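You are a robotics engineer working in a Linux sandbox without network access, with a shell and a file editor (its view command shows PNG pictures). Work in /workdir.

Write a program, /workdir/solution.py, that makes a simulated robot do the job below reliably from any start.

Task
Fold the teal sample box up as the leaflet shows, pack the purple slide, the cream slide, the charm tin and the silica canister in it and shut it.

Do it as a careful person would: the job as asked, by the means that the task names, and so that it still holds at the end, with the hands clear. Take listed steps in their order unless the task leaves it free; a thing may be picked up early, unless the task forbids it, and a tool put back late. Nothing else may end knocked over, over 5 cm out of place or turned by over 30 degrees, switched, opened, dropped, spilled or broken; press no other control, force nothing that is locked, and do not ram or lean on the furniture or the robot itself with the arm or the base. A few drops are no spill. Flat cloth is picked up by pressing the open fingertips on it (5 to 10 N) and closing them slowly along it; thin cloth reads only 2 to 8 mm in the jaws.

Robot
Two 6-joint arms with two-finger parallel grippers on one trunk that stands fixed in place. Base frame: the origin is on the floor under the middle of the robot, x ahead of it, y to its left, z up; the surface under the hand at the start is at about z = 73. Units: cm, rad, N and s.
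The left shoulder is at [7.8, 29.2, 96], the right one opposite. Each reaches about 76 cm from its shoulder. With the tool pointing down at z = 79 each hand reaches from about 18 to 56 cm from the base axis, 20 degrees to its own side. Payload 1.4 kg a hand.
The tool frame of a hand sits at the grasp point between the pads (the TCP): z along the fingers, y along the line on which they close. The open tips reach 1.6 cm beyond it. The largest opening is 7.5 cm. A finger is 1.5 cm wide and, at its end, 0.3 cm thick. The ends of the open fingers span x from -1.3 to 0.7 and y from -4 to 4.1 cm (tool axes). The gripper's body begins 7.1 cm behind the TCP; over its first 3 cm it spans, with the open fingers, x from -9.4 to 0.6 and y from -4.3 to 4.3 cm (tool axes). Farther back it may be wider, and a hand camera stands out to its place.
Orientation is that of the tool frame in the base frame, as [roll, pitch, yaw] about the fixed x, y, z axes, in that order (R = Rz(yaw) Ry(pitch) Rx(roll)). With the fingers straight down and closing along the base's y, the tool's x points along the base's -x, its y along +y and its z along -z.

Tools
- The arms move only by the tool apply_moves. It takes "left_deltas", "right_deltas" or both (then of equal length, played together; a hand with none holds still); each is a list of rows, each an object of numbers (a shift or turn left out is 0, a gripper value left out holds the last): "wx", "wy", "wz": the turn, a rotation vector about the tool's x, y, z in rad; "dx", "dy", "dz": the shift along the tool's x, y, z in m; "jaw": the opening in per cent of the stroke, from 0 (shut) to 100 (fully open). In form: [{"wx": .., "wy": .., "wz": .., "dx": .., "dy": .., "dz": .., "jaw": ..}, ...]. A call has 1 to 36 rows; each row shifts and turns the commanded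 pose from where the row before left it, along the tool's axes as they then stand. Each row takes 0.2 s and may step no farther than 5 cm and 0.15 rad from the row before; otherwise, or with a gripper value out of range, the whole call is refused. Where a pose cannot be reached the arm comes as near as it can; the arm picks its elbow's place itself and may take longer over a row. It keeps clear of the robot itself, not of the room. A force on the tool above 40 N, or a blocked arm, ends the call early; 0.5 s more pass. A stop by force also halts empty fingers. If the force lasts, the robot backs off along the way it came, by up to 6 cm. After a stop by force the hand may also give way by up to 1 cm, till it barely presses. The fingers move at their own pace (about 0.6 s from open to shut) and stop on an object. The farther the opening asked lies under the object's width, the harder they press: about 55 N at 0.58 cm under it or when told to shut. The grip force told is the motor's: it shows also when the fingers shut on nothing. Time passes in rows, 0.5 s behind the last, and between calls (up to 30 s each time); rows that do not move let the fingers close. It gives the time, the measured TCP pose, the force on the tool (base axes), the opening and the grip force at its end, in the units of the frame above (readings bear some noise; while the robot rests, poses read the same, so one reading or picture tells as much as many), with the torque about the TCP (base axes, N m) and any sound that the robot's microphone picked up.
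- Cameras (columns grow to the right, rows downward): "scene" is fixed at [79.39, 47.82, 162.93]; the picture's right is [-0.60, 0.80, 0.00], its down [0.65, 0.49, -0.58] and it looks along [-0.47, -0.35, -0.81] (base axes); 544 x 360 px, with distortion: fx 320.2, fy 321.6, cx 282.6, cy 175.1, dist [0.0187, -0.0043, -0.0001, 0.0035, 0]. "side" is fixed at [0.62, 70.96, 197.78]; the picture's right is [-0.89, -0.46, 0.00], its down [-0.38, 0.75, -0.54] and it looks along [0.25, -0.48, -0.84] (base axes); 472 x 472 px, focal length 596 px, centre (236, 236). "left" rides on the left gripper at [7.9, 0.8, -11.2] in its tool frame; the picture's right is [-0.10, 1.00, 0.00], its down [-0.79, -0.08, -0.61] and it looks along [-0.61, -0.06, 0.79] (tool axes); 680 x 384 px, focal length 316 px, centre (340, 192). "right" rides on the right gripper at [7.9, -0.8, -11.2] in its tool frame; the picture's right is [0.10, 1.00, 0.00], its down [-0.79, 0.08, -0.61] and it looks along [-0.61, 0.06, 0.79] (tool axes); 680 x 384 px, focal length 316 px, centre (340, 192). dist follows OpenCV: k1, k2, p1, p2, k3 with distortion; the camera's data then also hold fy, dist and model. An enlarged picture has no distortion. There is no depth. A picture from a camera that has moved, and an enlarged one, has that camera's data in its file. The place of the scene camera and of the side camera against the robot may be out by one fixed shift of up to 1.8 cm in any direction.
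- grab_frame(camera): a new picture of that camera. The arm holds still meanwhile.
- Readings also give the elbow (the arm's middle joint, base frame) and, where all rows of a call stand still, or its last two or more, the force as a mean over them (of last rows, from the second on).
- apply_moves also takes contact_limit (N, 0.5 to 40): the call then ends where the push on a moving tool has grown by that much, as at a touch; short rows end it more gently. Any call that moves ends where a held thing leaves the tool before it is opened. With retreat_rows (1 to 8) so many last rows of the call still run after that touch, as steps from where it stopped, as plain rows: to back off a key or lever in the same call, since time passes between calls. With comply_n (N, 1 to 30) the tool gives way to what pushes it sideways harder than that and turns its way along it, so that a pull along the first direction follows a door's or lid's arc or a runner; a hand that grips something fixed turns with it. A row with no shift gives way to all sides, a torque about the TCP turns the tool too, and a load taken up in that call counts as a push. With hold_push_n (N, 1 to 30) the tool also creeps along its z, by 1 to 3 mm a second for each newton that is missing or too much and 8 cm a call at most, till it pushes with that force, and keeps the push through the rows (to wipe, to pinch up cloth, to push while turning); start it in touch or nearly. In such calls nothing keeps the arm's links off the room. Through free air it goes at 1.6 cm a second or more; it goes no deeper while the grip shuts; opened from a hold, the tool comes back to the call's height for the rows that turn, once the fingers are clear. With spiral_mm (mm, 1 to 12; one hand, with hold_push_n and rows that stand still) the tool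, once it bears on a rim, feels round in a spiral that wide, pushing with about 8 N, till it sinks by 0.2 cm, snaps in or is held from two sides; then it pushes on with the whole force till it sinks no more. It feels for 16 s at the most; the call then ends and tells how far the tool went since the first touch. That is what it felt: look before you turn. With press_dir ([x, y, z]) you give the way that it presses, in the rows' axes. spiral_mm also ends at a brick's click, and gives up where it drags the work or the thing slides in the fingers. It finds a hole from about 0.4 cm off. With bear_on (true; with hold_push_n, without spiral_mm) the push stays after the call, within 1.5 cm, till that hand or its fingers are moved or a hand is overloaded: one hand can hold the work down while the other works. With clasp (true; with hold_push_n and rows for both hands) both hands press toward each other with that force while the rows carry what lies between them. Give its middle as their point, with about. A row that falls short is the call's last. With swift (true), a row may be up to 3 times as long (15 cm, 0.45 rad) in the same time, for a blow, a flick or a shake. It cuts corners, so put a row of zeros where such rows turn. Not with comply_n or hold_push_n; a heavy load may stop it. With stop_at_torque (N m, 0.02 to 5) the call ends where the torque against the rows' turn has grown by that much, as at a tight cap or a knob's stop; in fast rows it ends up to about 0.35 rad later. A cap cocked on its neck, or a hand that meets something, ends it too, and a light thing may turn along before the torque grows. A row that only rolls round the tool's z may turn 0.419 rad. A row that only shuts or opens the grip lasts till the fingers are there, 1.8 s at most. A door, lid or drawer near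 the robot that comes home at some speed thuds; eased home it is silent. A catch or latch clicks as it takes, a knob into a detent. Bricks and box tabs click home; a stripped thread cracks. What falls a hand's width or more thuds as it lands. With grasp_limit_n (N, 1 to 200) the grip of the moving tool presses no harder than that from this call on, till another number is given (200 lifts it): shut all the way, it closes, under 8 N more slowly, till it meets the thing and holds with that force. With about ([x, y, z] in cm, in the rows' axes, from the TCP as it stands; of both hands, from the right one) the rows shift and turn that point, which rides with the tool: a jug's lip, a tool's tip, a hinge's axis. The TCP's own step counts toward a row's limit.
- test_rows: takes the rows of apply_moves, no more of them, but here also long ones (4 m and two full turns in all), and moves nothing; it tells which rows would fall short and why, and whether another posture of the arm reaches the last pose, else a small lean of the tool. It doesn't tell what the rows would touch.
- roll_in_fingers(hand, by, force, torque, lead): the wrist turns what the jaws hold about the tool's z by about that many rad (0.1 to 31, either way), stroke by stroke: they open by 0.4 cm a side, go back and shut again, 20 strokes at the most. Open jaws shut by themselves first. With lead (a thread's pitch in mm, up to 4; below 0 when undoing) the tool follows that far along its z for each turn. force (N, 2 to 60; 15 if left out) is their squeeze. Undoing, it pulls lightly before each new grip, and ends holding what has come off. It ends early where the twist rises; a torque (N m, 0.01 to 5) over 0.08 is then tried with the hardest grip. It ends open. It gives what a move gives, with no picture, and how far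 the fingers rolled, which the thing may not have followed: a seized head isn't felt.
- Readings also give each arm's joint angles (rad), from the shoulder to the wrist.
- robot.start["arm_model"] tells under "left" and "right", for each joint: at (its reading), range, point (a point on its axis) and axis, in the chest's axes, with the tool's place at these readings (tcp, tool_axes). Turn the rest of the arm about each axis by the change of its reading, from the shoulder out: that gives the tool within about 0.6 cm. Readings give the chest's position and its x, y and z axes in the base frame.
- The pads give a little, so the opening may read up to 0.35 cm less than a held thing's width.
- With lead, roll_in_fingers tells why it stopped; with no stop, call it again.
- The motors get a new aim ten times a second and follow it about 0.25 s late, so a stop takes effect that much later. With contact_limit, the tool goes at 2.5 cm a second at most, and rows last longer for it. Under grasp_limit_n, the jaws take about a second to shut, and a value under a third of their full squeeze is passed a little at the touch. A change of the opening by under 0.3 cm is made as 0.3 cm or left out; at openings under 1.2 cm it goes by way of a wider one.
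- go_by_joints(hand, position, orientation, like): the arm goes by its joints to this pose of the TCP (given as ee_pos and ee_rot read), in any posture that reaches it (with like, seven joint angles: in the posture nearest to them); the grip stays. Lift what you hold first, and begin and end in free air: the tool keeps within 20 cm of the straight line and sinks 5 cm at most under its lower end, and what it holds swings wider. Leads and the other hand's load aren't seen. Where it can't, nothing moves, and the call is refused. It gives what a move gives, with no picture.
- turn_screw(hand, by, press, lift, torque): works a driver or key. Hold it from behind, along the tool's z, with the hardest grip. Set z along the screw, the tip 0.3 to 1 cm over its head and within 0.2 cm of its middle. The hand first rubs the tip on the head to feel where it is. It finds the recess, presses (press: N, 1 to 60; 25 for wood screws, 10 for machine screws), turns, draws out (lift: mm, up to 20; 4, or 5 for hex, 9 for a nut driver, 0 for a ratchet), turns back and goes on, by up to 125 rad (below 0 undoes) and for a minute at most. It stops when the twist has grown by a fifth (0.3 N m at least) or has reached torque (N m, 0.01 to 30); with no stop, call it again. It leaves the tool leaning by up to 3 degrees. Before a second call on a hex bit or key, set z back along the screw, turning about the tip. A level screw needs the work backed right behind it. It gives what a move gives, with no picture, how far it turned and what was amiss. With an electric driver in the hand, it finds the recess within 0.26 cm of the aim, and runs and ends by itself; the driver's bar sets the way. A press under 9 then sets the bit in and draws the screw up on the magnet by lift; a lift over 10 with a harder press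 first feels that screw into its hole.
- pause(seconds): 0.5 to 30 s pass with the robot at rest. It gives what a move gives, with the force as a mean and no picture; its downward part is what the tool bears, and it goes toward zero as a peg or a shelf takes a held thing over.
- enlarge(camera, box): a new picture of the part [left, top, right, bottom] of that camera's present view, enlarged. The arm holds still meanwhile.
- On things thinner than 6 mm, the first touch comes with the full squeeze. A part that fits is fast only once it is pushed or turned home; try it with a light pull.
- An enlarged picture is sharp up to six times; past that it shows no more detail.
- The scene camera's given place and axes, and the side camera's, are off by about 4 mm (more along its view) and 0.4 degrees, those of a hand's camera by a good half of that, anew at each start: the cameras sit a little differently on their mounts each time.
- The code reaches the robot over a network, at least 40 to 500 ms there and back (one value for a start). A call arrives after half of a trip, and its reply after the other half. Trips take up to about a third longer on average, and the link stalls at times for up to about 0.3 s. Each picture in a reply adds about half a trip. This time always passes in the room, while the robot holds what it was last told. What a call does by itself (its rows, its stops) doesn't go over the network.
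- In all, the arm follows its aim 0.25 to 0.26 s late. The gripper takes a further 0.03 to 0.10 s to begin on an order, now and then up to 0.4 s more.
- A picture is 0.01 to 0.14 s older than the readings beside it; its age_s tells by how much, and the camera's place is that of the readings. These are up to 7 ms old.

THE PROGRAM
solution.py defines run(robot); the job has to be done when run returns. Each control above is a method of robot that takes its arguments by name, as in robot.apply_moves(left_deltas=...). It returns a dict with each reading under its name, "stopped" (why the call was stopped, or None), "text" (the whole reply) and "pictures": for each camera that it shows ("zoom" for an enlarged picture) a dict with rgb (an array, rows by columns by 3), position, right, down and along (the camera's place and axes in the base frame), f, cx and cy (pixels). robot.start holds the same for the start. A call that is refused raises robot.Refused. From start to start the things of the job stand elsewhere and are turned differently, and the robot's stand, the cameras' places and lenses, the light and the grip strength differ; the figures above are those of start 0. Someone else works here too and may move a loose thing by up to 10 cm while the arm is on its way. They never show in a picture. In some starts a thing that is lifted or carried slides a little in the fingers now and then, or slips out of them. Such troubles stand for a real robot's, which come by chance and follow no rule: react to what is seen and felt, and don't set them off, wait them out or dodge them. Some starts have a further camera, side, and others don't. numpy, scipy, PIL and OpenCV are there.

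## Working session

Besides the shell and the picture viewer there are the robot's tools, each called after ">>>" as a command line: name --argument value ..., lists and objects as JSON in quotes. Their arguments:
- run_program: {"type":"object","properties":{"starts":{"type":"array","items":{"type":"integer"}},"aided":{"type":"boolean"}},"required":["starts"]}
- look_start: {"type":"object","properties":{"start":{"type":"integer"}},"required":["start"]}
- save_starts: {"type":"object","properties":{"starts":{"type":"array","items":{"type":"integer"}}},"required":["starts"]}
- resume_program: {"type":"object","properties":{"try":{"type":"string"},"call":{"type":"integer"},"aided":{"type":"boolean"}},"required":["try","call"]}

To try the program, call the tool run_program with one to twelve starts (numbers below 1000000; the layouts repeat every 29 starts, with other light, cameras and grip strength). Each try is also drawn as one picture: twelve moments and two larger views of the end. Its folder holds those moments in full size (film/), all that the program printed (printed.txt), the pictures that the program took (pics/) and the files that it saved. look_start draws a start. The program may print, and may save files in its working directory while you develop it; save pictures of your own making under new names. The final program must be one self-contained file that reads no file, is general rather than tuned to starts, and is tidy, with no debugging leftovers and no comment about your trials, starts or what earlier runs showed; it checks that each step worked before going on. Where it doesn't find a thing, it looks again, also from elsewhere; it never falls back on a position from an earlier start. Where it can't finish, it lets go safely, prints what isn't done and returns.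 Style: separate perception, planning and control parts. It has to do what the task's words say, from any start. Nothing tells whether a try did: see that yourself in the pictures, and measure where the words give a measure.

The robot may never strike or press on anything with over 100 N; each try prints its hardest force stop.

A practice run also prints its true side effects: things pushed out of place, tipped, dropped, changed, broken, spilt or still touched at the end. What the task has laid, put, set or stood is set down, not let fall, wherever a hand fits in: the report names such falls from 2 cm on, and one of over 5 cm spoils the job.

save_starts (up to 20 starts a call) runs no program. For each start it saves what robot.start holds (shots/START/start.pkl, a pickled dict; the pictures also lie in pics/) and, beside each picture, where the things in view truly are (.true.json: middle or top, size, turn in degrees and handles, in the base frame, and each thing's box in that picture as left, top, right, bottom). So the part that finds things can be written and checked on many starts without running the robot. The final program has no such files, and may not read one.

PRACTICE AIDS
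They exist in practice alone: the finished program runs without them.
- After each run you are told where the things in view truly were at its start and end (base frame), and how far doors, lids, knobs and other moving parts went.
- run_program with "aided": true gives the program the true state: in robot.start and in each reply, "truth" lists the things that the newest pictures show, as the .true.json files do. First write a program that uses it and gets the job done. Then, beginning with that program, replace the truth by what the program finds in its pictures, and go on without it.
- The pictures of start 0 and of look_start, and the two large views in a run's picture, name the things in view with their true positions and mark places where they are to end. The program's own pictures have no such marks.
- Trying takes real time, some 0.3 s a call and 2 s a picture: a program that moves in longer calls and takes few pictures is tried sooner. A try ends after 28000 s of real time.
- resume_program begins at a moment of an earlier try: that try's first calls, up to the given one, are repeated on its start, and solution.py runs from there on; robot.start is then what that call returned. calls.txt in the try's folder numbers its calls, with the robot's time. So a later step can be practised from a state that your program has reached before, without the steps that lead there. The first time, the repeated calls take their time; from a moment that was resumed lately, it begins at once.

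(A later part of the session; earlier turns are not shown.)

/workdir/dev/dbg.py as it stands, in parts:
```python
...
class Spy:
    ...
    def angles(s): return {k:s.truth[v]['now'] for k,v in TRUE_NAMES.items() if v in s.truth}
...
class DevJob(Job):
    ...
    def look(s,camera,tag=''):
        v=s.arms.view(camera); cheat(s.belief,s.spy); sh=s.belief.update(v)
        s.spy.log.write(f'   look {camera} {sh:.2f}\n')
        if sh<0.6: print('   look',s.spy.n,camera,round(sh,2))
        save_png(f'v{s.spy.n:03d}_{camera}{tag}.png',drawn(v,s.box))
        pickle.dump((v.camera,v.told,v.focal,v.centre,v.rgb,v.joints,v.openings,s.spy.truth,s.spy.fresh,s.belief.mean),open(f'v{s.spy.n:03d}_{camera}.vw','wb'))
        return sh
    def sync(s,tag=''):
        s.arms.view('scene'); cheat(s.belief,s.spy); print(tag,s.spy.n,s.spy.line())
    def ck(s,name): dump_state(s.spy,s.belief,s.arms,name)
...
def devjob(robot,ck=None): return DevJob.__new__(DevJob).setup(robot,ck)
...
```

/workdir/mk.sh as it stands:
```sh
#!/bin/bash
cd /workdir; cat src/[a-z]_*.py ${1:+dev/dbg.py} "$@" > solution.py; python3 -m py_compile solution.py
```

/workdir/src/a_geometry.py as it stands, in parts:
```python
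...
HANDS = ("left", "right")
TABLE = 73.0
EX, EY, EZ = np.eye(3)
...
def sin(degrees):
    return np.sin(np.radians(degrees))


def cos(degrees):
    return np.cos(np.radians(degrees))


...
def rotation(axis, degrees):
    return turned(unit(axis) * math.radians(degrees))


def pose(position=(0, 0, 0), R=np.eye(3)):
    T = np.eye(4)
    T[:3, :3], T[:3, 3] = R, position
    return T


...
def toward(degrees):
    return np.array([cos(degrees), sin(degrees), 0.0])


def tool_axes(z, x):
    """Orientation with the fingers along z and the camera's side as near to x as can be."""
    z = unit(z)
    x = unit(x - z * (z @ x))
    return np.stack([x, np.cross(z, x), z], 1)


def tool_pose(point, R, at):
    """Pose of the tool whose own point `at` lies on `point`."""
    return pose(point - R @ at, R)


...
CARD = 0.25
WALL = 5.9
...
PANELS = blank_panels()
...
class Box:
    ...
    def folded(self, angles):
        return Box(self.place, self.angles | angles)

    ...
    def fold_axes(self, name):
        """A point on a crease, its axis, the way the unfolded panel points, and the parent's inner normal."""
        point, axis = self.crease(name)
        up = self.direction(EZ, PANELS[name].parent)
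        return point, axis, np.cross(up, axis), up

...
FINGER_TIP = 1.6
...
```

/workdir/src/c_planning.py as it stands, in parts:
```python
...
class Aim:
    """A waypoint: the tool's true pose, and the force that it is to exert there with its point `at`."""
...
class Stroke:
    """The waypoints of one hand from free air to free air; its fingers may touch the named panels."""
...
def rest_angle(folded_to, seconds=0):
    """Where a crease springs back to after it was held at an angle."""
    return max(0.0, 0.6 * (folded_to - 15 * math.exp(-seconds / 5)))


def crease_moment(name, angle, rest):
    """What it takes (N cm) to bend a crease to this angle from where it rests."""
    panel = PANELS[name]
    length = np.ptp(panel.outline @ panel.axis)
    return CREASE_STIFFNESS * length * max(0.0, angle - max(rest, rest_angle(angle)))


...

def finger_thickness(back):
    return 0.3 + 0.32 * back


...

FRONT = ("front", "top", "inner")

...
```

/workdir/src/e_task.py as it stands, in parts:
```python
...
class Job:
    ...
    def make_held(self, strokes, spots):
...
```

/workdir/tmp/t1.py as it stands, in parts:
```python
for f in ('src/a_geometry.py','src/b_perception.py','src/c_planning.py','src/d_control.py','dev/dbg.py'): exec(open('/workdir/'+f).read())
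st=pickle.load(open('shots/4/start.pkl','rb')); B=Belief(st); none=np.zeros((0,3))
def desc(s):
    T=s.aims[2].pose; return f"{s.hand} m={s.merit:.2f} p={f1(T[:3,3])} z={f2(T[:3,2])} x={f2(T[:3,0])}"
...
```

```bash
cd /workdir && cat src/d_control.py src/e_task.py dev/dbg.py
```

```text
# ======================================================================================================
# Control
# ======================================================================================================

MOST_ROWS = 36
TRAVEL_HEIGHT = TABLE + 14


def row_between(A, B):
    step = inverse(A) @ B
    values = (*step[:3, 3] / 100, *turn_vector(step[:3, :3]))
    return dict(zip(("dx", "dy", "dz", "wx", "wy", "wz"), map(float, values)))


class Stopped(Exception):
    """A move ended early."""


class Arms:
    """Turns aims into rows, and keeps track of what is commanded and what is read."""

    def __init__(self, robot, belief):
        self.robot, self.belief = robot, belief
        self.grips = dict.fromkeys(HANDS, FULL_GRIP)
        self.take(robot.start)
        self.commands = dict(self.poses)
        self.told_openings = dict(self.openings)

    def take(self, reading):
        self.reading = reading
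        self.poses = {hand: pose(reading[hand + "_ee_pos"],
                                 Rotation.from_euler("xyz", reading[hand + "_ee_rot"]).as_matrix()) for hand in HANDS}
        self.joints = {hand: self.belief.arms[hand].solve(self.poses[hand])[0] for hand in HANDS}
        self.openings = {hand: reading[hand + "_gripper_width"] for hand in HANDS}

    def tool(self, hand):
        """Where the tool truly is."""
        return self.belief.arms[hand].tool(self.belief.actual(hand, self.joints[hand]))

    def view(self, camera):
        picture = self.robot.grab_frame(camera=camera)["pictures"][camera]
        return View(camera, picture, self.joints, self.openings)

    def trailing(self, hand, aim):
        """How far the tool trails an aim along its push, and how far one more newton would bring it."""
        arm, way = self.belief.arms[hand], unit(aim.push)
        joints = self.belief.actual(hand, self.joints[hand])
        levers = arm.torques(joints, aim.at, way)
        tool = arm.tool(joints - LINK_GIVE * arm.torques(joints, aim.at, aim.push))
        return (moved(aim.pose, aim.at) - moved(tool, aim.at)) @ way, 100 * levers ** 2 @ (MOTOR_GIVE + LINK_GIVE)

    def follow(self, hand, aims):
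        """Takes the aims in turn; at those that are felt, the push is fitted to what the card needs."""
        extra, batch = 0.0, []
        for aim in aims:
            if aim.feel:
                aim = replace(aim, push=aim.push + extra * unit(aim.push))
            batch.append(aim)
            if aim.feel:
                self.pass_through(hand, batch)
                lag, give = self.trailing(hand, aim)
                extra, batch = np.clip(extra + 0.7 * lag / give, -0.8 * np.linalg.norm(aim.push), 8), []
        if batch:
            self.pass_through(hand, batch)

    def pass_through(self, hand, aims):
        poses = self.belief.arms[hand].tool(commanded_joints(self.belief, hand, aims)[0])
        for grip, legs in itertools.groupby(zip(aims, poses), lambda leg: leg[0].grip):
            path, last = [], self.commands[hand]
            for aim, goal in legs:
                distance, angle = gap(last, goal)
                count = math.ceil(max(distance / aim.pace, angle / min(0.14, 0.04 * aim.pace), 1))
                path += [(between(last, goal, (i + 1) / count), aim.opening) for i in range(count)]
                path += [(goal, aim.opening)] * aim.wait
                last = goal
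            self.play(hand, path, grip)

    def play(self, hand, path, grip):
        for first in range(0, len(path), MOST_ROWS):
            rows = []
            for goal, opening in path[first:first + MOST_ROWS]:
                rows.append(row_between(self.commands[hand], goal))
                if abs(opening - self.told_openings[hand]) > 0.05:
                    rows[-1]["jaw"] = float(np.clip(100 * opening / FULL_OPENING, 0, 100))
                    self.told_openings[hand] = opening
                self.commands[hand] = goal
            options = {} if grip == self.grips[hand] else {"grasp_limit_n": grip}
            self.grips[hand] = grip
            self.take(self.robot.apply_moves(**{hand + "_deltas": rows}, **options))
            if self.reading["stopped"] or "out of reach" in self.reading["text"]:
                self.commands[hand] = self.poses[hand]
                raise Stopped(self.reading["stopped"] or "out of reach")

    def route(self, hand, goal):
        """Free-air poses to a goal: up, across with the joints turning evenly, and down."""
        arm, start = self.belief.arms[hand], self.tool(hand)
        ends = []
        for end in (start, goal):
            rises = [shifted(end, max(0, height - end[2, 3]) * EZ) for height in TRAVEL_HEIGHT - np.arange(8)]
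            ends.append(next((T for T in rises if arm.solve(T)[1] > 0.02), end))
        first, last = (arm.solve(end)[0] for end in ends)
        count = max(1, math.ceil(abs(last - first).max() / 0.3))
        return [*arm.tool(np.linspace(first, last, count + 1)), goal]

    def travel(self, hand, aim):
        aims = [Aim(T, aim.opening, pace=3.5, grip=aim.grip) for T in self.route(hand, aim.pose)]
        self.follow(hand, aims[:-1] + [replace(aim, pace=2.5, wait=2)])
        distance, angle = gap(self.commands[hand], self.poses[hand])
        if distance > 0.6 or angle > 0.025:
            self.commands[hand] = self.poses[hand]
            self.follow(hand, [replace(aim, wait=2)])

    def allows(self, paths):
        """Asks the robot whether the hands can take these poses, one hand after the other."""
        total = sum(len(path) for path in paths.values())
        rows, done = {}, 0
        for hand, path in paths.items():
            poses = [self.commands[hand], *path]
            moves = [row_between(a, b) for a, b in zip(poses, poses[1:])]
            rows[hand + "_deltas"] = [{"dx": 0.0}] * done + moves + [{"dx": 0.0}] * (total - done - len(moves))
            done += len(moves)
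        reply = self.robot.test_rows(**rows)
        return not any("fall short" in key for key in reply)


# ======================================================================================================
# The task
# ======================================================================================================

PARKED = {hand: pose((30, 36 * s, 96), tool_axes(-EZ, -EX)) for hand, s in zip(HANDS, (1, -1))}


class Job:
    def __init__(self, robot):
        self.belief = Belief(robot.start)
        self.arms = Arms(robot, self.belief)
        self.obstacles = np.zeros((0, 3))

    @property
    def box(self):
        return self.belief.box

    def look(self, camera):
        return self.belief.update(self.arms.view(camera))

    def park(self, hand):
        if gap(self.arms.tool(hand), PARKED[hand])[0] > 3:
            self.arms.travel(hand, Aim(PARKED[hand], self.arms.told_openings[hand]))

    def path(self, stroke, most):
        route = self.arms.route(stroke.hand, stroke.aims[0].pose)
        aims = [Aim(T, 0) for T in route[:-1]] + stroke.aims
        poses = self.belief.arms[stroke.hand].tool(commanded_joints(self.belief, stroke.hand, aims)[0])
        return list(poses[np.unique(np.linspace(0, len(poses) - 1, most).round().astype(int))])

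    def choose(self, strokes):
        for stroke in ranked(self.belief, strokes, self.obstacles)[:8]:
            self.park(other(stroke.hand))
            if self.arms.allows({stroke.hand: self.path(stroke, 30)}):
                return stroke
        raise Unfinished("no way to reach")

    def choose_held(self, strokes, spots):
        """A stroke, and a hold of the other hand that leaves room for it."""
        box, pairs = self.box, []
        strokes = ranked(self.belief, strokes, self.obstacles, 20)
        for hand in {stroke.hand for stroke in strokes}:
            holds = ranked(self.belief, holding_strokes(box, other(hand), spots), self.obstacles, 150)
            for stroke in (stroke for stroke in strokes if stroke.hand == hand):
                swept = np.vstack([aim.box.cloud(without=holds[0].touches) for aim in stroke.aims[::3]])
                for hold in holds:
                    pressing = replace(hold, joints=hold.joints[-1:])
                    room = arm_room(self.belief, stroke, pressing)
                    if room > -1:
                        lever = np.linalg.norm(hold.aims[-1].pose[:2, 3] - stroke.aims[2].pose[:2, 3])
                        pairs.append((stroke.merit + hold.merit + comfort(room, 4) - lever / 60, stroke, hold, swept))
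        for hand in HANDS:
            self.park(hand)
        tried = 0
        for merit, stroke, hold, swept in sorted(pairs, key=lambda pair: -pair[0]):
            if (clearance(replace(hold, aims=hold.aims[-1:]), swept) > 0.8
                    and hand_room(stroke, hand_points(hold.aims[-1])) > 2):
                if self.arms.allows({hold.hand: self.path(hold, 10), stroke.hand: self.path(stroke, 26)}):
                    return stroke, hold
                tried += 1
                if tried > 25:
                    break
        raise Unfinished("no way to reach with both hands")

    def begin(self, stroke, planned_at):
        """Takes a hand to its stroke, looks once more, and returns the aims moved to where the box is."""
        self.arms.travel(stroke.hand, stroke.aims[0])
        self.look(stroke.hand)
        change = self.box.place @ inverse(planned_at)
        return [replace(aim, pose=change @ aim.pose, push=change[:3, :3] @ aim.push) for aim in stroke.aims]

    def make(self, strokes):
        place = self.box.place
        stroke = self.choose(strokes)
        self.arms.follow(stroke.hand, self.begin(stroke, place))
        return stroke

    def make_held(self, strokes, spots):
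        place = self.box.place
        stroke, hold = self.choose_held(strokes, spots)
        holding = self.begin(hold, place)
        self.arms.follow(hold.hand, holding)
        self.arms.follow(stroke.hand, self.begin(stroke, place))
        self.park(stroke.hand)
        self.arms.follow(hold.hand, holding[-2::-1])
        return stroke, hold


# ---------------------------------------------------------------- development only
import pickle, sys, time, os, traceback
np.set_printoptions(precision=2, suppress=True, linewidth=200)
TRUE_NAMES={'front':'front wall','top':'wall top','inner':'inner wall','back':'back wall','lid':'lid','flap':'lid flap','side+':'right side','side-':'left side','front ear+':'right front ear','front ear-':'left front ear','back ear+':'right back ear','back ear-':'left back ear','wing+':'right lid wing','wing-':'left lid wing'}
def short(n): return ''.join(w[0] for w in n[:-1].split())+n[-1] if n[-1] in '+-' else n
def f1(v): return '['+' '.join(f'{x:.1f}' for x in v)+']'
def f2(v): return '['+' '.join(f'{x:.2f}' for x in v)+']'
class Spy:
    """wraps the robot: counts calls, keeps the truth, logs"""
    def __init__(s,robot,n=0):
        s.r=robot; s.start=robot.start; s.n=n; s.truth={}; s.fresh=set(); s.log=open('log.txt','w'); s.see(robot.start); s.Refused=robot.Refused; s.views=[]
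    def see(s,r):
        if r.get('truth'):
            t={t['name'].replace('teal sample box','').strip() or 'box':t for t in r['truth']}; s.truth.update(t); s.fresh=set(t)
    def __getattr__(s,name):
        def call(**kw):
            r=getattr(s.r,name)(**kw); s.n+=1; s.see(r)
            if name=='test_rows': s.log.write(f"{s.n} test {[ (k,v[:150]) for k,v in r.items() if 'short' in k]}\n")
            elif name!='grab_frame' and name!='enlarge':
                snd=[l for l in r['text'].split('\n') if 'sound' in l.lower() or 'heard' in l.lower() or 'click' in l.lower()]
                s.log.write(f"{s.n} {name} {[k for k in kw]} {r['stopped']} {snd} {s.line()}\n")
                if snd or r['stopped']: print('   call',s.n,r['stopped'],snd)
            s.log.flush(); return r
        return call
    def angles(s): return {k:s.truth[v]['now'] for k,v in TRUE_NAMES.items() if v in s.truth}
    def place(s): b=s.truth['box']; return [b['centre'][0],b['centre'][1],b['yaw']]
    def line(s):
        if 'box' not in s.truth: return ''
        b=s.truth['box']
        return f1(s.place())+(f" t{b['tilt']}" if b['tilt'] else '')+' '+' '.join(f"{short(k)}={a:.0f}"+('' if TRUE_NAMES[k] in s.fresh else '?') for k,a in s.angles().items() if abs(a)>0.5)
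def cheat(belief,spy):
    belief.forget(belief.slots['place'],(.04,.04,.3),spy.place()); belief.expect(spy.angles(),0.5)
def drawn(view,box,k=1):
    im=cv2.resize(view.rgb,None,fx=k,fy=k,interpolation=cv2.INTER_CUBIC)
    for c in cv2.findContours(view.hidden,cv2.RETR_LIST,cv2.CHAIN_APPROX_SIMPLE)[0]: cv2.polylines(im,[c*k],True,(90,90,255),1)
    for n,p in PANELS.items():
        X=moved(box.frames[n],lifted(p.outline,CARD/2))
        for a,b in zip(X,np.roll(X,-1,0)):
            if view.local(a)[2]>2 and view.local(b)[2]>2:
                cv2.line(im,*[tuple(int(t) for t in np.round(((view.pixels(q)+.5)*k-.5)*8)) for q in(a,b)],(255,255,0),1,cv2.LINE_AA,3)
    return im
def save_png(name,im): cv2.imwrite(name,im[...,::-1])
def dump_state(spy,belief,arms,name,extra=None):
    st={k:v for k,v in spy.start.items() if k!='pictures'}
    pickle.dump(dict(n=spy.n,start=st,mean=belief.mean,cov=belief.cov,last=belief.last_joints,cmd=arms.commands,told=arms.told_openings,grips=arms.grips,reading={k:v for k,v in arms.reading.items() if k!='pictures'},truth=spy.truth,extra=extra),open(f'ck_{name}.pkl','wb'))
    print(f'CK {name} call {spy.n}')
def load_state(robot,path):
    d=pickle.load(open(path,'rb')); spy=Spy(robot,d['n']); spy.start=d['start']; spy.truth=d['truth']|spy.truth
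    belief=Belief(d['start']); belief.mean,belief.cov,belief.last_joints=d['mean'],d['cov'],d['last']
    arms=Arms(spy,belief); arms.take(d['reading']); arms.commands,arms.told_openings,arms.grips=d['cmd'],d['told'],d['grips']
    return spy,belief,arms,d['extra']
def desc(s,box=None):
    T=s.aims[min(2,len(s.aims)-1)].pose
    if box: T=inverse(box.place)@T
    return f"{s.hand} m={s.merit:.2f} p={f1(T[:3,3])} z={f2(T[:3,2])} x={f2(T[:3,0])}"
class DevJob(Job):
    """takes the box from the truth"""
    def setup(s,robot,ck=None):
        s.obstacles=np.zeros((0,3))
        if ck: s.spy,s.belief,s.arms,s.extra=load_state(robot,ck)
        else:
            s.spy=Spy(robot); Job.__init__(s,s.spy)
        return s
    def look(s,camera,tag=''):
        v=s.arms.view(camera); cheat(s.belief,s.spy); sh=s.belief.update(v)
        s.spy.log.write(f'   look {camera} {sh:.2f}\n')
        if sh<0.6: print('   look',s.spy.n,camera,round(sh,2))
        save_png(f'v{s.spy.n:03d}_{camera}{tag}.png',drawn(v,s.box))
        pickle.dump((v.camera,v.told,v.focal,v.centre,v.rgb,v.joints,v.openings,s.spy.truth,s.spy.fresh,s.belief.mean),open(f'v{s.spy.n:03d}_{camera}.vw','wb'))
        return sh
    def sync(s,tag=''):
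        s.arms.view('scene'); cheat(s.belief,s.spy); print(tag,s.spy.n,s.spy.line())
    def ck(s,name): dump_state(s.spy,s.belief,s.arms,name)
    def say(s,tag,h):
        M=inverse(s.box.place)@s.arms.tool(h); w=s.arms.openings[h]; r=s.arms.reading
        print(tag,*[f1(moved(M,(-.45,sg*w/2,1.6))) for sg in(1,-1)],'w',w,'F',np.round(s.box.place[:3,:3].T@r.get(h+'_mean force',r[h+'_ft_force']),0),s.spy.line())
    def calibrate(s):
        for h,sg in zip(HANDS,(1,-1)):
            s.park(other(h))
            for p,z,x in(((34,14*sg,94),(0,0,-1),(-1,0,0)),((42,8*sg,86),(0,-.3*sg,-1),(0,sg,0)),((32,2*sg,85),(.3,-.3*sg,-1),(-1,-.6*sg,0)),((46,14*sg,86),(.2,0,-1),(.4,sg,0))):
                s.arms.travel(h,Aim(pose(p,tool_axes(z,np.array(x,float))),7.5)); s.look(h)
            print(h,np.degrees(s.belief[h,'offset']),s.belief[h,'mount'])
def devjob(robot,ck=None): return DevJob.__new__(DevJob).setup(robot,ck)
_take=Arms.take
def _logged_take(s,r):
    _take(s,r)
    if hasattr(s,'commands') and isinstance(s.robot,Spy):
        s.robot.log.write('      '+' | '.join(f"{h[0]} gap {gap(s.commands[h],s.poses[h])[0]:.1f} {np.degrees(gap(s.commands[h],s.poses[h])[1]):.0f}d F{f1(r.get(h+'_mean force',r[h+'_ft_force']))} w{s.openings[h]}" for h in HANDS)+'\n')
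Arms.take=_logged_take
def stepwise(j,hand,aims,tag=''):
    for i,a in enumerate(aims):
        try: j.arms.follow(hand,[a])
        except Stopped as e: print('STOP',i,e); j.say(f'{tag}{i}',hand); return False
        j.say(f'{tag}{i} g{gap(j.arms.commands[hand],j.arms.poses[hand])[0]:.1f}',hand)
    return True
_trail=Arms.trailing
def _logged_trail(s,hand,aim):
    r=_trail(s,hand,aim); s.robot.log.write(f'      feel push {np.linalg.norm(aim.push):.1f} lag {r[0]:.2f} give {r[1]:.2f}\n'); return r
Arms.trailing=_logged_trail
```

```bash
cd /workdir && cat src/b_perception.py dev/y1.py dev/lg.py; ls runs/030*; ls runs/030*/film
```

```text
# ======================================================================================================
# Perception: pictures
# ======================================================================================================

def sampled(image, pixels):
    u, v = np.moveaxis(pixels.astype(np.float32), -1, 0)
    return cv2.remap(image, u, v, cv2.INTER_LINEAR, borderMode=cv2.BORDER_REPLICATE)


class View:
    """A picture freed of distortion, its camera (axes: right, down, along) and the arms' readings."""

    def __init__(self, camera, picture, joints, openings):
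        self.camera, self.joints, self.openings = camera, dict(joints), dict(openings)
        self.rgb, self.focal = picture["rgb"], picture["f"]
        self.centre = np.array([picture["cx"], picture["cy"]]) - 0.5
        if "dist" in picture:
            lens, ideal = (np.array([[self.focal, 0, self.centre[0]], [0, fy, self.centre[1]], [0, 0, 1]])
                           for fy in (picture["fy"], self.focal))
            self.rgb = cv2.undistort(self.rgb, lens, np.array(picture["dist"], float), None, ideal)
        axes = Rotation.from_matrix(np.stack([picture[key] for key in ("right", "down", "along")], 1))
        self.told = self.pose = pose(picture["position"], axes.as_matrix())
        self.size = np.array(self.rgb.shape[1::-1])
        red, green, blue = np.moveaxis(cv2.GaussianBlur(self.rgb.astype(np.float32), (0, 0), 0.7), -1, 0)
        self.teal = np.minimum(green, 1.15 * blue) - red
        self.hidden = self.blank_mask()

    def blank_mask(self):
        return np.zeros(self.rgb.shape[:2], np.uint8)

    def local(self, points):
        return moved(inverse(self.pose), points)

    def pixels(self, points):
        local = self.local(points)
        return local[..., :2] / np.maximum(local[..., 2:], 0.5) * self.focal + self.centre

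    def shows(self, points, border=4):
        pixels = self.pixels(points)
        return (self.local(points)[..., 2] > 3) & ((pixels > border) & (pixels < self.size - 1 - border)).all(-1)

    def on_level(self, pixels, z):
        """Where the rays through these pixels meet a level plane."""
        slopes = (np.asarray(pixels, float) - self.centre) / self.focal
        rays = slopes @ self.pose[:3, :2].T + self.pose[:3, 2]
        return self.pose[:3, 3] + rays * (z - self.pose[2, 3]) / rays[..., 2:]

    def paint(self, mask, corners, value=1):
        """Fills a polygon in space, as far as it lies before the camera."""
        local, kept = self.local(corners), []
        for a, b in zip(local, np.roll(local, -1, 0)):
            if a[2] >= 1:
                kept.append(a)
            if (a[2] >= 1) != (b[2] >= 1):
                kept.append(a + (b - a) * (1 - a[2]) / (b[2] - a[2]))
        if len(kept) > 2:
            kept = np.array(kept)
            pixels = kept[:, :2] / kept[:, 2:] * self.focal + self.centre
            cv2.fillPoly(mask, [np.round(pixels * 8).astype(np.int32)], value, cv2.LINE_8, 3)

    def hide(self, points):
        """Marks the hull of these points as hiding what lies behind."""
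        points = points[self.local(points)[:, 2] > 0.7]
        if len(points) > 2:
            cv2.fillConvexPoly(self.hidden, cv2.convexHull(self.pixels(points).astype(np.int32)), 1)


def finger_corners(opening, side):
    return np.array([(x, side * (opening / 2 + y), z) for x, y, z in (
        (0.4, -0.1, 1.7), (-1.3, -0.1, 1.7), (0.4, 0.4, 1.7), (-1.3, 0.4, 1.7), (0.6, -0.1, -7),
        (0.6, 2.7, -6), (0.6, 2.7, -8), (-9, 2.7, -7), (-9, -0.1, -7))])


PALM_CORNERS = np.array(list(itertools.product((0.8, -9.4), (-5.5, 5.5), (-6.6, -10))), float)
BALL = unit([p for p in itertools.product((-1, 0, 1), repeat=3) if any(p)])


def hide_arms(view, belief):
    view.hidden[:] = 0
    for hand, arm in belief.arms.items():
        tool, joints, _ = arm.chain(belief.actual(hand, view.joints[hand]))
        for side in (1, -1):
            view.hide(moved(tool, finger_corners(view.openings[hand], side)))
        view.hide(moved(tool, PALM_CORNERS))
        if hand != view.camera:
            links = [*joints[1:5], moved(tool, (-4.4, 0, -10)), moved(tool, (8.5, 0, -12.5))]
            for a, b, radius in zip(links, links[1:], (6, 6, 5.5, 5.5, 4)):
                view.hide(np.vstack([a + radius * BALL, b + radius * BALL]))
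    view.hidden = cv2.dilate(view.hidden, np.ones((7, 7), np.uint8))


# ======================================================================================================
# Perception: the edges of the box
# ======================================================================================================

def rim_samples():
    rims = [edge_samples(panel.outline, 0.5) for panel in PANELS.values()]
    owners = np.concatenate([np.full(len(points), i) for i, (points, _) in enumerate(rims)])
    return *map(np.vstack, zip(*rims)), owners


RIM_POINTS, RIM_DIRECTIONS, RIM_OWNERS = rim_samples()
MOVED_BY = np.array([[crease in creases_under(name) for crease in CREASES] for name in PANELS])


@dataclass
class Edges:
    """Points of the box's outline in a picture, with their panels and their outward normals (pixels)."""
    points: np.ndarray
    owners: np.ndarray
    normals: np.ndarray


def outline(view, box):
    mask = view.blank_mask()
    points, along, outward = np.zeros((3, len(RIM_POINTS), 3))
    for i, (name, panel) in enumerate(PANELS.items()):
        frame, own = box.frames[name], RIM_OWNERS == i
        face = CARD if moved(inverse(frame), view.pose[:3, 3])[2] > CARD / 2 else 0
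        view.paint(mask, moved(frame, lifted(panel.outline, face)))
        points[own] = moved(frame, lifted(RIM_POINTS[own], face))
        along[own] = RIM_DIRECTIONS[own] @ frame[:3, :2].T
        outward[own] = np.cross(along[own], frame[:3, 2])
    pixels = view.pixels(points)
    normals = unit((view.pixels(points + 0.05 * along) - pixels)[:, ::-1] * (1, -1) + 1e-9)
    normals *= np.sign(((view.pixels(points + 0.05 * outward) - pixels) * normals).sum(1))[:, None]
    across = sampled(mask, pixels[:, None] + normals[:, None] * np.array([-2.5, 2, 3.5, 5])[:, None])
    kept = view.shows(points) & (across[:, 0] > 0) & ~across[:, 1:].any(1)
    kept &= sampled(view.hidden, pixels[None])[0] == 0
    return Edges(points[kept], RIM_OWNERS[kept], normals[kept])


def edge_offsets(view, edges, reach):
    """How far out (pixels) the step from teal to something else lies at each point, and if there is one."""
    steps = np.arange(-reach - 3, reach + 3.01, 0.5)
    pixels = view.pixels(edges.points)[:, None] + edges.normals[:, None] * steps[:, None]
    teal, hidden = sampled(view.teal, pixels), sampled(view.hidden, pixels) > 0
    inner, outer, steps = teal[:, :-8], teal[:, 8:], steps[4:-4]
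    drop = np.where((inner > 12) & (outer < 0.5 * inner) & ~hidden[:, 8:], teal[:, 2:-6] - teal[:, 6:-2], 0)
    best = np.argmax(drop * (1 - 0.5 * abs(steps) / reach), 1).clip(1, len(steps) - 2)
    a, b, c = (drop[np.arange(len(best)), best + k] for k in (-1, 0, 1))
    return steps[best] + 0.5 * np.clip(0.5 * (a - c) / np.minimum(a - 2 * b + c, -1e-6), -1, 1), b > 8


# ======================================================================================================
# Perception: one Kalman filter for the errors of arms and cameras and for the state of the box
# ======================================================================================================

PLAY = np.radians([0.12, 0.15, 0.15, 0.3, 0.3, 0.3])
PLAY_RANGE = 0.8


class Belief:
    """Holds each joint's fixed offset and its changing play, the cameras' mounts, and the box."""

    def __init__(self, start):
        self.arms = {hand: Kinematics(start, hand) for hand in HANDS}
        spreads = {"place": (50, 50, 90), "creases": [0.3] * len(CREASES)}
        for hand in HANDS:
            spreads[hand, "offset"] = np.radians([1.2, 1.5, 1.7, 2.2, 2, 2])
            spreads[hand, "play"] = PLAY
            spreads[hand, "mount"] = [0.2] * 3 + [0.005] * 3
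        for camera in ("scene", "side"):
            spreads[camera, "mount"] = [1.0] * 3 + [0.008] * 3
        ends = np.cumsum([len(spread) for spread in spreads.values()])
        self.slots = {key: slice(end - len(spreads[key]), end) for key, end in zip(spreads, ends)}
        self.mean = np.zeros(ends[-1])
        self.cov = np.diag(np.concatenate(list(spreads.values())) ** 2)
        self.last_joints = {hand: np.zeros(6) for hand in HANDS}

    def __getitem__(self, key):
        return self.mean[self.slots[key]]

    @property
    def box(self):
        return Box(flat_pose(*self["place"]), dict(zip(CREASES, self["creases"])))

    def nearness(self, hand, joints):
        """How much of the play that was seen last still holds at these joints."""
        distance = np.linalg.norm(joints - self.last_joints[hand], axis=-1, keepdims=True)
        return np.exp(-(distance / PLAY_RANGE) ** 2)

    def joint_errors(self, hand, joints):
        return self[hand, "offset"] + self[hand, "play"] * self.nearness(hand, joints) + self.arms[hand].sag(joints)

    def actual(self, hand, joints):
        return joints + self.joint_errors(hand, joints)

    def forget(self, index, spread, value=None):
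        """Sets entries anew, with no tie to what was known."""
        index = np.atleast_1d(np.arange(len(self.mean))[index])
        self.cov[index] = self.cov[:, index] = 0
        self.cov[index, index] = np.square(spread)
        if value is not None:
            self.mean[index] = value

    def expect(self, angles, spread):
        for name, angle in angles.items():
            self.forget(self.slots["creases"].start + CREASES.index(name), spread, angle)

    def loosen(self, key, spread):
        slot = self.slots[key]
        self.cov[slot, slot] += np.diag(np.square(spread))

    def carry_play(self, hand, joints):
        slot, kept = self.slots[hand, "play"], self.nearness(hand, joints)[0]
        self.mean[slot] *= kept
        self.cov[slot] *= kept
        self.cov[:, slot] *= kept
        self.loosen((hand, "play"), PLAY * math.sqrt(1.05 - kept ** 2))
        self.last_joints[hand] = joints

    def locate(self, view):
        """Sets the view's camera pose; returns how it shifts and turns with each entry of the state."""
        name, slopes = view.camera, np.zeros((6, len(self.mean)))
        mount = self[name, "mount"]
        view.pose = view.told @ pose(mount[:3], turned(mount[3:]))
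        if name in HANDS:
            arm, joints = self.arms[name], self.actual(name, view.joints[name])
            view.pose = arm.tool(joints) @ inverse(arm.tool(view.joints[name])) @ view.pose
            for part in ("offset", "play"):
                slopes[:, self.slots[name, part]] = arm.jacobian(joints, view.pose[:3, 3])
        slopes[:, self.slots[name, "mount"]] = np.kron(np.eye(2), view.pose[:3, :3])
        return slopes

    def edge_slopes(self, view, box, edges, camera_slopes):
        """How each edge point moves along its normal with each entry of the state."""
        local, points = view.local(edges.points), edges.points
        depthwise = -(edges.normals * local[:, :2]).sum(1) / local[:, 2]
        gradient = (np.c_[edges.normals, depthwise] * view.focal / local[:, 2:]) @ view.pose[:3, :3].T
        slopes = -np.c_[gradient, np.cross(points - view.pose[:3, 3], gradient)] @ camera_slopes

        def turning(point, axis):
            return np.radians(np.cross(points - point, gradient) @ axis)

        slopes[:, self.slots["place"]] = np.c_[gradient[:, :2], turning(box.place[:3, 3], EZ)]
        folds = np.stack([turning(*box.crease(name)) for name in CREASES], 1)
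        slopes[:, self.slots["creases"]] = folds * MOVED_BY[edges.owners]
        return slopes

    def fit(self, views, guess, reaches):
        """Iterated update from a first guess; returns mean, covariance and the share of edges that fit."""
        prior, root = self.mean, np.linalg.cholesky(self.cov + 1e-12 * np.eye(len(self.mean)))
        whitened = np.linalg.solve(root, guess - prior)
        information, share = np.eye(len(prior)), 0.0
        for reach in reaches:
            self.mean = prior + root @ whitened
            box, slopes, offsets, total = self.box, [], [], 0
            for view in views:
                camera_slopes = self.locate(view)
                edges = outline(view, box)
                if len(edges.points):
                    offset, found = edge_offsets(view, edges, reach)
                    slopes.append(self.edge_slopes(view, box, edges, camera_slopes)[found] @ root)
                    offsets.append(offset[found])
                    total += len(offset)
            if not total:
                break
            slopes, offsets, step = np.vstack(slopes), np.concatenate(offsets), 0 * whitened
            for scale in max(0.5, reach / 5) * np.array([2, 2, 1, 1, 1, 1]):
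                weights = 1 / (12 * (scale ** 2 + (offsets - slopes @ step) ** 2))
                information = slopes.T @ (slopes * weights[:, None]) + np.eye(len(prior))
                step = np.linalg.solve(information, slopes.T @ (weights * offsets) - whitened)
            whitened = whitened + step
            share = (abs(offsets - slopes @ step) < 1.2).sum() / total
        self.mean = prior
        return prior + root @ whitened, root @ np.linalg.solve(information, root.T), share

    def update(self, view):
        if view.camera in HANDS:
            self.carry_play(view.camera, view.joints[view.camera])
        self.locate(view)
        hide_arms(view, self)
        mean, cov, share = self.fit([view], self.mean, (30, 20, 12, 8, 5, 3, 3))
        if share > 0.6:
            self.mean, self.cov = mean, cov
        self.locate(view)
        return share
SPOTS=[(x,y) for x in(-4,0,4) for y in(-11,-5,5,11)]
def run(robot):
    j=devjob(robot,'/workdir/runs/029_start4/ck_sides.pkl')
    for n in('front ear+','front ear-','back ear+','back ear-'):
        st,ho=j.make_held(ear_strokes(j.box,n,142,6),SPOTS); print(desc(st,j.box),'|',desc(ho,j.box)); j.look(ho.hand); j.sync()
    j.ck('ears')
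    st=j.make(lifting_strokes(j.box,'inner',(-2,0,2))); j.look(st.hand); j.sync(); j.ck('inner')
import sys,re
# compact view of a run's log: lg.py RUN FIRST LAST
import glob
d=sorted(glob.glob(f'/workdir/runs/{int(sys.argv[1]):03d}_*'))[0] if sys.argv[1].isdigit() else sys.argv[1]
a,b=int(sys.argv[2]),int(sys.argv[3]); n=0; out=[]
for l in open(d+'/log.txt'):
    m=re.match(r'(\d+) (\w+)',l)
    if m:
        n=int(m.group(1)); l=re.sub(r"apply_moves \['(l|r)\w+'(.*?)\] None \[\]",r'\1',l.strip())
        if a<=n<=b: out.append(l)
    elif a<=n<=b and out:
        if 'gap' in l:
            h=out[-1].split()[1][0]; p=[x.strip() for x in l.split('|') if x.strip()[0]==h]; out[-1]+=' '+(p[0][2:] if p else '')
        else: out[-1]+=' '+l.strip()
print('\n'.join(o[:230] for o in out))
calls.txt
film
film.png
log.txt
pics
printed.txt
solution.py
v102_right.png
v102_right.vw
v105_left.png
v105_left.vw
v110_right.png
v110_right.vw
v115_right.png
v115_right.vw
v119_left.png
v119_left.vw
v124_right.png
v124_right.vw
v131_left.png
v131_left.vw
v134_right.png
v134_right.vw
v139_left.png
v139_left.vw
00_107s.png
01_124s.png
02_154s.png
03_177s.png
04_202s.png
05_248s.png
06_279s.png
07_321s.png
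08_349s.png
09_392s.png
10_445s.png
11_451s.png
```

```bash
cd /workdir && python dev/lg.py 30 98 200 | cut -c1-260
```

```text
98 r [41.0 5.7 -178.0] s+=81 s-=79? fe+=-1 be+=-1 gap 0.2 0d F[2.7 -0.2 0.9] w6.0
99 test []
100 r [41.0 5.7 -178.0] s+=81 s-=79 fe+=-1 be+=-1 gap 0.6 1d F[-0.8 -0.7 0.8] w6.0
101 r [41.0 5.7 -178.0] s+=81 s-=79 fe+=-1 be+=-1 gap 0.3 0d F[-2.2 -1.7 0.0] w6.0 look right 0.96
103 r [41.0 5.7 -178.0] s+=81 s-=79 fe+=-1 be+=-1 gap 9.9 16d F[-1.4 -1.6 18.7] w5.98
104 l [41.0 5.7 -178.0] s+=81 s-=79 fe+=-1 be+=-1 gap 0.2 0d F[0.5 0.1 1.2] w4.19 look left 0.70
106 l [41.0 5.7 -178.0] s+=81 s-=79 fe+=82 be+=-1 gap 2.6 6d F[1.2 5.9 4.6] w2.75
107 l [41.0 5.7 -178.0] s+=81 s-=79 fe+=45 be+=-1 gap 0.5 1d F[-1.7 0.7 -2.0] w4.03
108 l [41.0 5.7 -178.0] s+=81 s-=79 fe+=45 be+=-1 gap 0.2 1d F[-1.3 -0.7 -0.9] w4.03
109 r [41.1 5.7 -178.0] s+=81 s-=79 fe+=45 be+=-1 gap 0.9 1d F[-0.8 0.0 -1.6] w6.0 look right 0.86
112 r [41.1 5.7 -178.0] s+=81 s-=79? fe+=45 be+=-1 gap 0.4 0d F[1.9 -0.2 0.4] w6.0
113 test []
114 r [41.1 5.7 -178.0] s+=81 s-=79 fe+=45 be+=-1 gap 0.1 1d F[-0.9 -1.0 0.8] w6.0 look right 0.99
116 r [41.1 5.7 -178.0] s+=81 s-=79 fe+=45 be+=-1 gap 9.2 15d F[0.1 -0.1 18.6] w5.98
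117 l [41.1 5.7 -178.0] s+=81 s-=79 fe+=45? be+=-1 gap 0.7 1d F[6.8 -0.3 0.1] w4.03
118 l [41.1 5.7 -178.0] s+=81 s-=79 fe+=45? be+=-1 gap 0.1 0d F[6.3 -0.0 -0.3] w4.03 look left 0.91
120 l [41.1 5.7 -178.0] s+=81 s-=98 fe+=45? fe-=1 be+=-1 gap 1.3 2d F[-0.3 1.4 0.5] w2.8
121 l [41.1 5.7 -178.0] s+=81 s-=79 fe+=45? fe-=1 be+=-1 gap 0.5 1d F[4.9 -0.2 -0.5] w4.1
122 l [41.1 5.7 -178.0] s+=81 s-=79 fe+=45 fe-=1 be+=-1 gap 0.5 1d F[1.8 -0.3 0.5] w4.1
123 r [41.1 5.7 -178.0] s+=81 s-=79 fe+=45 fe-=1 be+=-1 gap 0.8 1d F[1.9 1.9 -1.3] w6.0 look right 0.97
126 r [41.1 5.7 -178.0] s+=81 s-=79? fe+=45 fe-=1 be+=-1 gap 0.3 0d F[1.9 -0.7 0.4] w6.0
127 test [('left hand would fall short', 'row 16, 34 (row 16: the arm would meet the other arm; short by 9.0 cm and 0.244 rad; another posture of the arm reaches the last pose)')]
128 test []
129 l [41.1 5.7 -178.0] s+=81 s-=79 fe+=45 fe-=1 be+=-1 gap 0.6 1d F[0.3 0.2 1.3] w5.98
130 l [41.1 5.7 -178.0] s+=81 s-=79 fe+=45 fe-=1 be+=-1 gap 0.1 0d F[-0.6 0.2 0.9] w5.98 look left 1.00
132 l [41.1 5.7 -178.0] s+=81 s-=79 fe+=45 fe-=1 be+=-1 gap 7.5 15d F[-1.2 1.8 19.9] w5.97
133 r [41.1 5.7 -178.0] s+=81 s-=79 fe+=45 fe-=1 be+=-1 gap 0.4 1d F[-0.1 -0.0 0.5] w4.19 look right 0.81
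135 r [41.1 5.7 -178.0] s+=89 s-=79 fe+=45 fe-=1 be+=112 gap 1.1 2d F[-0.2 -3.8 1.9] w2.82
136 r [41.1 5.7 -178.0] s+=82 s-=79 fe+=45 fe-=1 be+=66 gap 0.5 1d F[0.3 0.8 -2.2] w4.13
137 r [41.1 5.7 -178.0] s+=82 s-=79 fe+=45 fe-=1 be+=66 gap 0.5 1d F[0.9 -0.4 -0.7] w4.13
138 l [41.1 5.7 -178.0] s+=82 s-=79 fe+=45 fe-=1 be+=66 gap 0.7 1d F[0.5 0.1 -1.3] w5.98 look left 1.00
141 l [41.1 5.7 -178.0] s+=82 s-=79? fe+=45 fe-=1 be+=66 gap 0.7 1d F[0.4 -0.6 -1.3] w5.98
142 l [41.1 5.7 -178.0] s+=82 s-=79? fe+=45 fe-=1 be+=66 gap 0.0 0d F[1.7 -0.4 -0.0] w5.98
```

View /workdir/runs/030_start4/film.png

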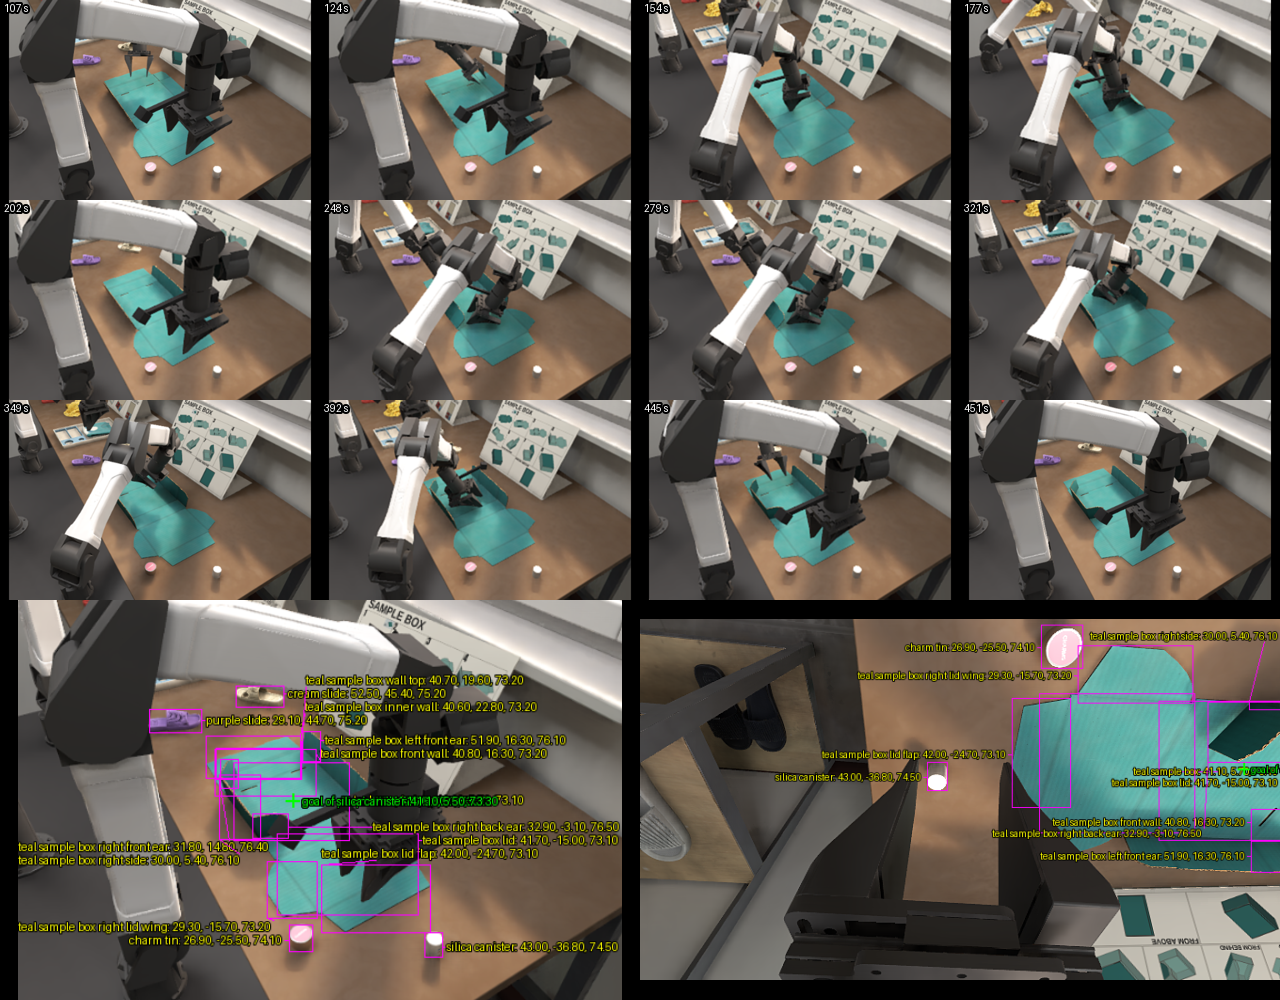

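```bash
cd /workdir && cat runs/030*/printed.txt | cut -c1-250 | head -30; ls tmp; ls runs | tr '\n' ' '
```

```text
left m=-0.15 p=[14.6 -14.2 4.9] z=[-0.15 0.00 -0.99] x=[-0.00 -1.00 0.00] | right m=-0.02 p=[0.1 -5.2 2.2] z=[0.23 -0.44 -0.87] x=[0.40 -0.77 0.50]
 111 [41.1 5.7 -178.0] s+=81 s-=79 fe+=45 be+=-1
left m=-0.33 p=[-14.9 -11.7 5.0] z=[0.01 0.25 -0.97] x=[-0.05 0.97 0.25] | right m=0.00 p=[-4.2 5.1 2.2] z=[-0.42 0.27 -0.87] x=[-0.73 0.46 0.50]
 125 [41.1 5.7 -178.0] s+=81 s-=79 fe+=45 fe-=1 be+=-1
right m=-0.10 p=[14.6 14.2 4.9] z=[-0.15 -0.00 -0.99] x=[-0.00 1.00 0.00] | left m=0.00 p=[0.0 -4.8 2.2] z=[0.02 0.50 -0.87] x=[0.03 0.87 0.50]
 140 [41.1 5.7 -178.0] s+=82 s-=79 fe+=45 fe-=1 be+=66
Traceback (most recent call last):
  File "solution.py", line 1279, in run
    st,ho=j.make_held(ear_strokes(j.box,n,142,6),SPOTS); print(desc(st,j.box),'|',desc(ho,j.box)); j.look(ho.hand); j.sync()
          ~~~~~~~~~~~^^^^^^^^^^^^^^^^^^^^^^^^^^^^^^^^^^
  File "solution.py", line 1167, in make_held
    stroke, hold = self.choose_held(strokes, spots)
                   ~~~~~~~~~~~~~~~~^^^^^^^^^^^^^^^^
  File "solution.py", line 1150, in choose_held
    raise Unfinished("no way to reach with both hands")
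<run_path>.Unfinished: no way to reach with both hands
a.png
blank.png
c.py
c2.py
c3.py
c4.py
cal.pkl
f.py
g.py
gd.py
k.py
k2.py
ls.py
m.py
r.py
t1.py
003_start2 004_start4 005_start4 006_start4 007_start4 008_start4 009_start4 010_start4 011_start4 012_start4 013_start27 013_start4 014_start4 015_start4 016_start4 017_start4 018_start4 019_start4 020_start4 021_start4 022_start4 023_start4 024_start4 025_start4 026_start4 027_start4 028_start4 029_start4 030_start4 
```

```bash
cd /workdir && python - <<'E'
import re
s=open('src/c_planning.py').read()
a=s.index('def finger_thickness'); b=s.index('FRONT = (')
new='''def foremost(R, way, depth):
    """That point of the shut fingers, within so much height over their tip, which lies farthest along `way`."""
    tips = np.array([(x, y, FINGER_TIP) for x in (0.5, -1.3) for y in (0.3, -0.3)])
    edges = np.array([(x, y, -1) for x in (0, -0.93) for y in (0.32, -0.32)])
    backs = np.clip((depth - (tips - (0, 0, FINGER_TIP)) @ R[2]) / np.maximum(edges @ R[2], 0.3), 0, 8)
    corners = np.vstack([tips, tips + edges * backs[:, None]])
    return corners[np.argmax(corners @ R.T @ way)]


def ear_strokes(box, name, end, stay):
    """The shut fingers carry an ear round its upright crease, their straight edge ahead."""
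    side = PANELS[name].parent
    box = box.folded({side: min(88, box.angles[side] + 5)})
    point, axis, out, up = box.fold_axes(name)
    radius, depth, first = 4.4, 2.8, box.angles[name]
    level = point + axis * (TABLE + WALL - 0.3 - depth - point[2]) / axis[2]
    leans = [(0, 0), *itertools.product((14, 27), range(0, 360, 45))]
    for hand, (lean, bearing), facing, follow in itertools.product(HANDS, leans, (40, 70, 100), (0, 0.4)):
        def aim(angle, rest, rise=0.0, **more):
            radial, normal = out * cos(angle) + up * sin(angle), up * cos(angle) - out * sin(angle)
            R = tool_axes(toward(bearing) * sin(lean) - EZ * cos(lean), rotation(axis, facing + follow * (angle - 70)) @ up)
            at, middle = foremost(R, normal, depth), np.array([0.5, 0, FINGER_TIP - depth / 2])
            tip = level + radius * radial * (1, 1, 0) + rise * EZ
            tip -= radial * (1, 1, 0) * (radial @ R @ (middle - (0, 0, FINGER_TIP)))
            tip -= normal * (normal @ (tip + R @ (at - (0, 0, FINGER_TIP)) - point) + CARD / 2)
            return Aim(tool_pose(tip, R, (0, 0, FINGER_TIP)), 0, box.folded({name: max(angle, rest)}),
                       normal * crease_moment(name, angle, rest) / radius, at, **more)

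        rest = rest_angle(end, stay)
        aims = [aim(first - 25, first, 5), aim(first - 25, first)]
        aims += [aim(angle, first, pace=0.7, feel=angle > first + 40) for angle in np.linspace(first, end, 9)]
        aims += [aim(end, first, feel=True), aim(end, first, feel=True, wait=round(stay * 5))]
        aims += [aim(angle, rest) for angle in np.linspace(end, rest - 20, 5)[1:]]
        aims += [aim(rest - 20, rest, 5, pace=2)]
        overhang = max(0, aims[2].pose[:3, 2] @ -up)
        yield Stroke(hand, aims, (name, side), merit=-lean / 150 - overhang - abs(facing - 70) / 150)


'''
open('src/c_planning.py','w').write(s[:a]+new+s[b:])
E
cat > dev/y1.py <<'E'
SPOTS=[(x,y) for x in(-4,0,4) for y in(-17,-11,-5,5,11,17)]
def run(robot):
    j=devjob(robot,'/workdir/runs/029_start4/ck_sides.pkl')
    for n in('front ear+','front ear-','back ear+','back ear-'):
        t=time.time()
        st,ho=j.make_held(ear_strokes(j.box,n,142,6),SPOTS); print(desc(st,j.box),'|',desc(ho,j.box),round(time.time()-t)); j.look(ho.hand); j.sync()
    j.ck('ears')
E
./mk.sh dev/y1.py; cat tmp/t1.py | head -20
```

```text
for f in ('src/a_geometry.py','src/b_perception.py','src/c_planning.py','src/d_control.py','dev/dbg.py'): exec(open('/workdir/'+f).read())
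st=pickle.load(open('shots/4/start.pkl','rb')); B=Belief(st); none=np.zeros((0,3))
def desc(s):
    T=s.aims[2].pose; return f"{s.hand} m={s.merit:.2f} p={f1(T[:3,3])} z={f2(T[:3,2])} x={f2(T[:3,0])}"
for cx in (38,40,42,44):
  for yaw in (180,):
    box=Box(flat_pose(cx,0,yaw))
    for n in ('side+','side-','inner','flap','wing+','wing-'):
        t=time.time(); r=ranked(B,lifting_strokes(box,n,(-5,0,5) if n[:4]!='wing' else (0,)),none,6)
        r2=ranked(B,sweeping_strokes(box.folded({n:16}),n,(-5,0,5) if n[:4]!='wing' else (0,),168),none,6)
        print(cx,yaw,n,f'{time.time()-t:.1f}s |',desc(r[0]) if r else None,'|',desc(r2[0]) if r2 else None)
```

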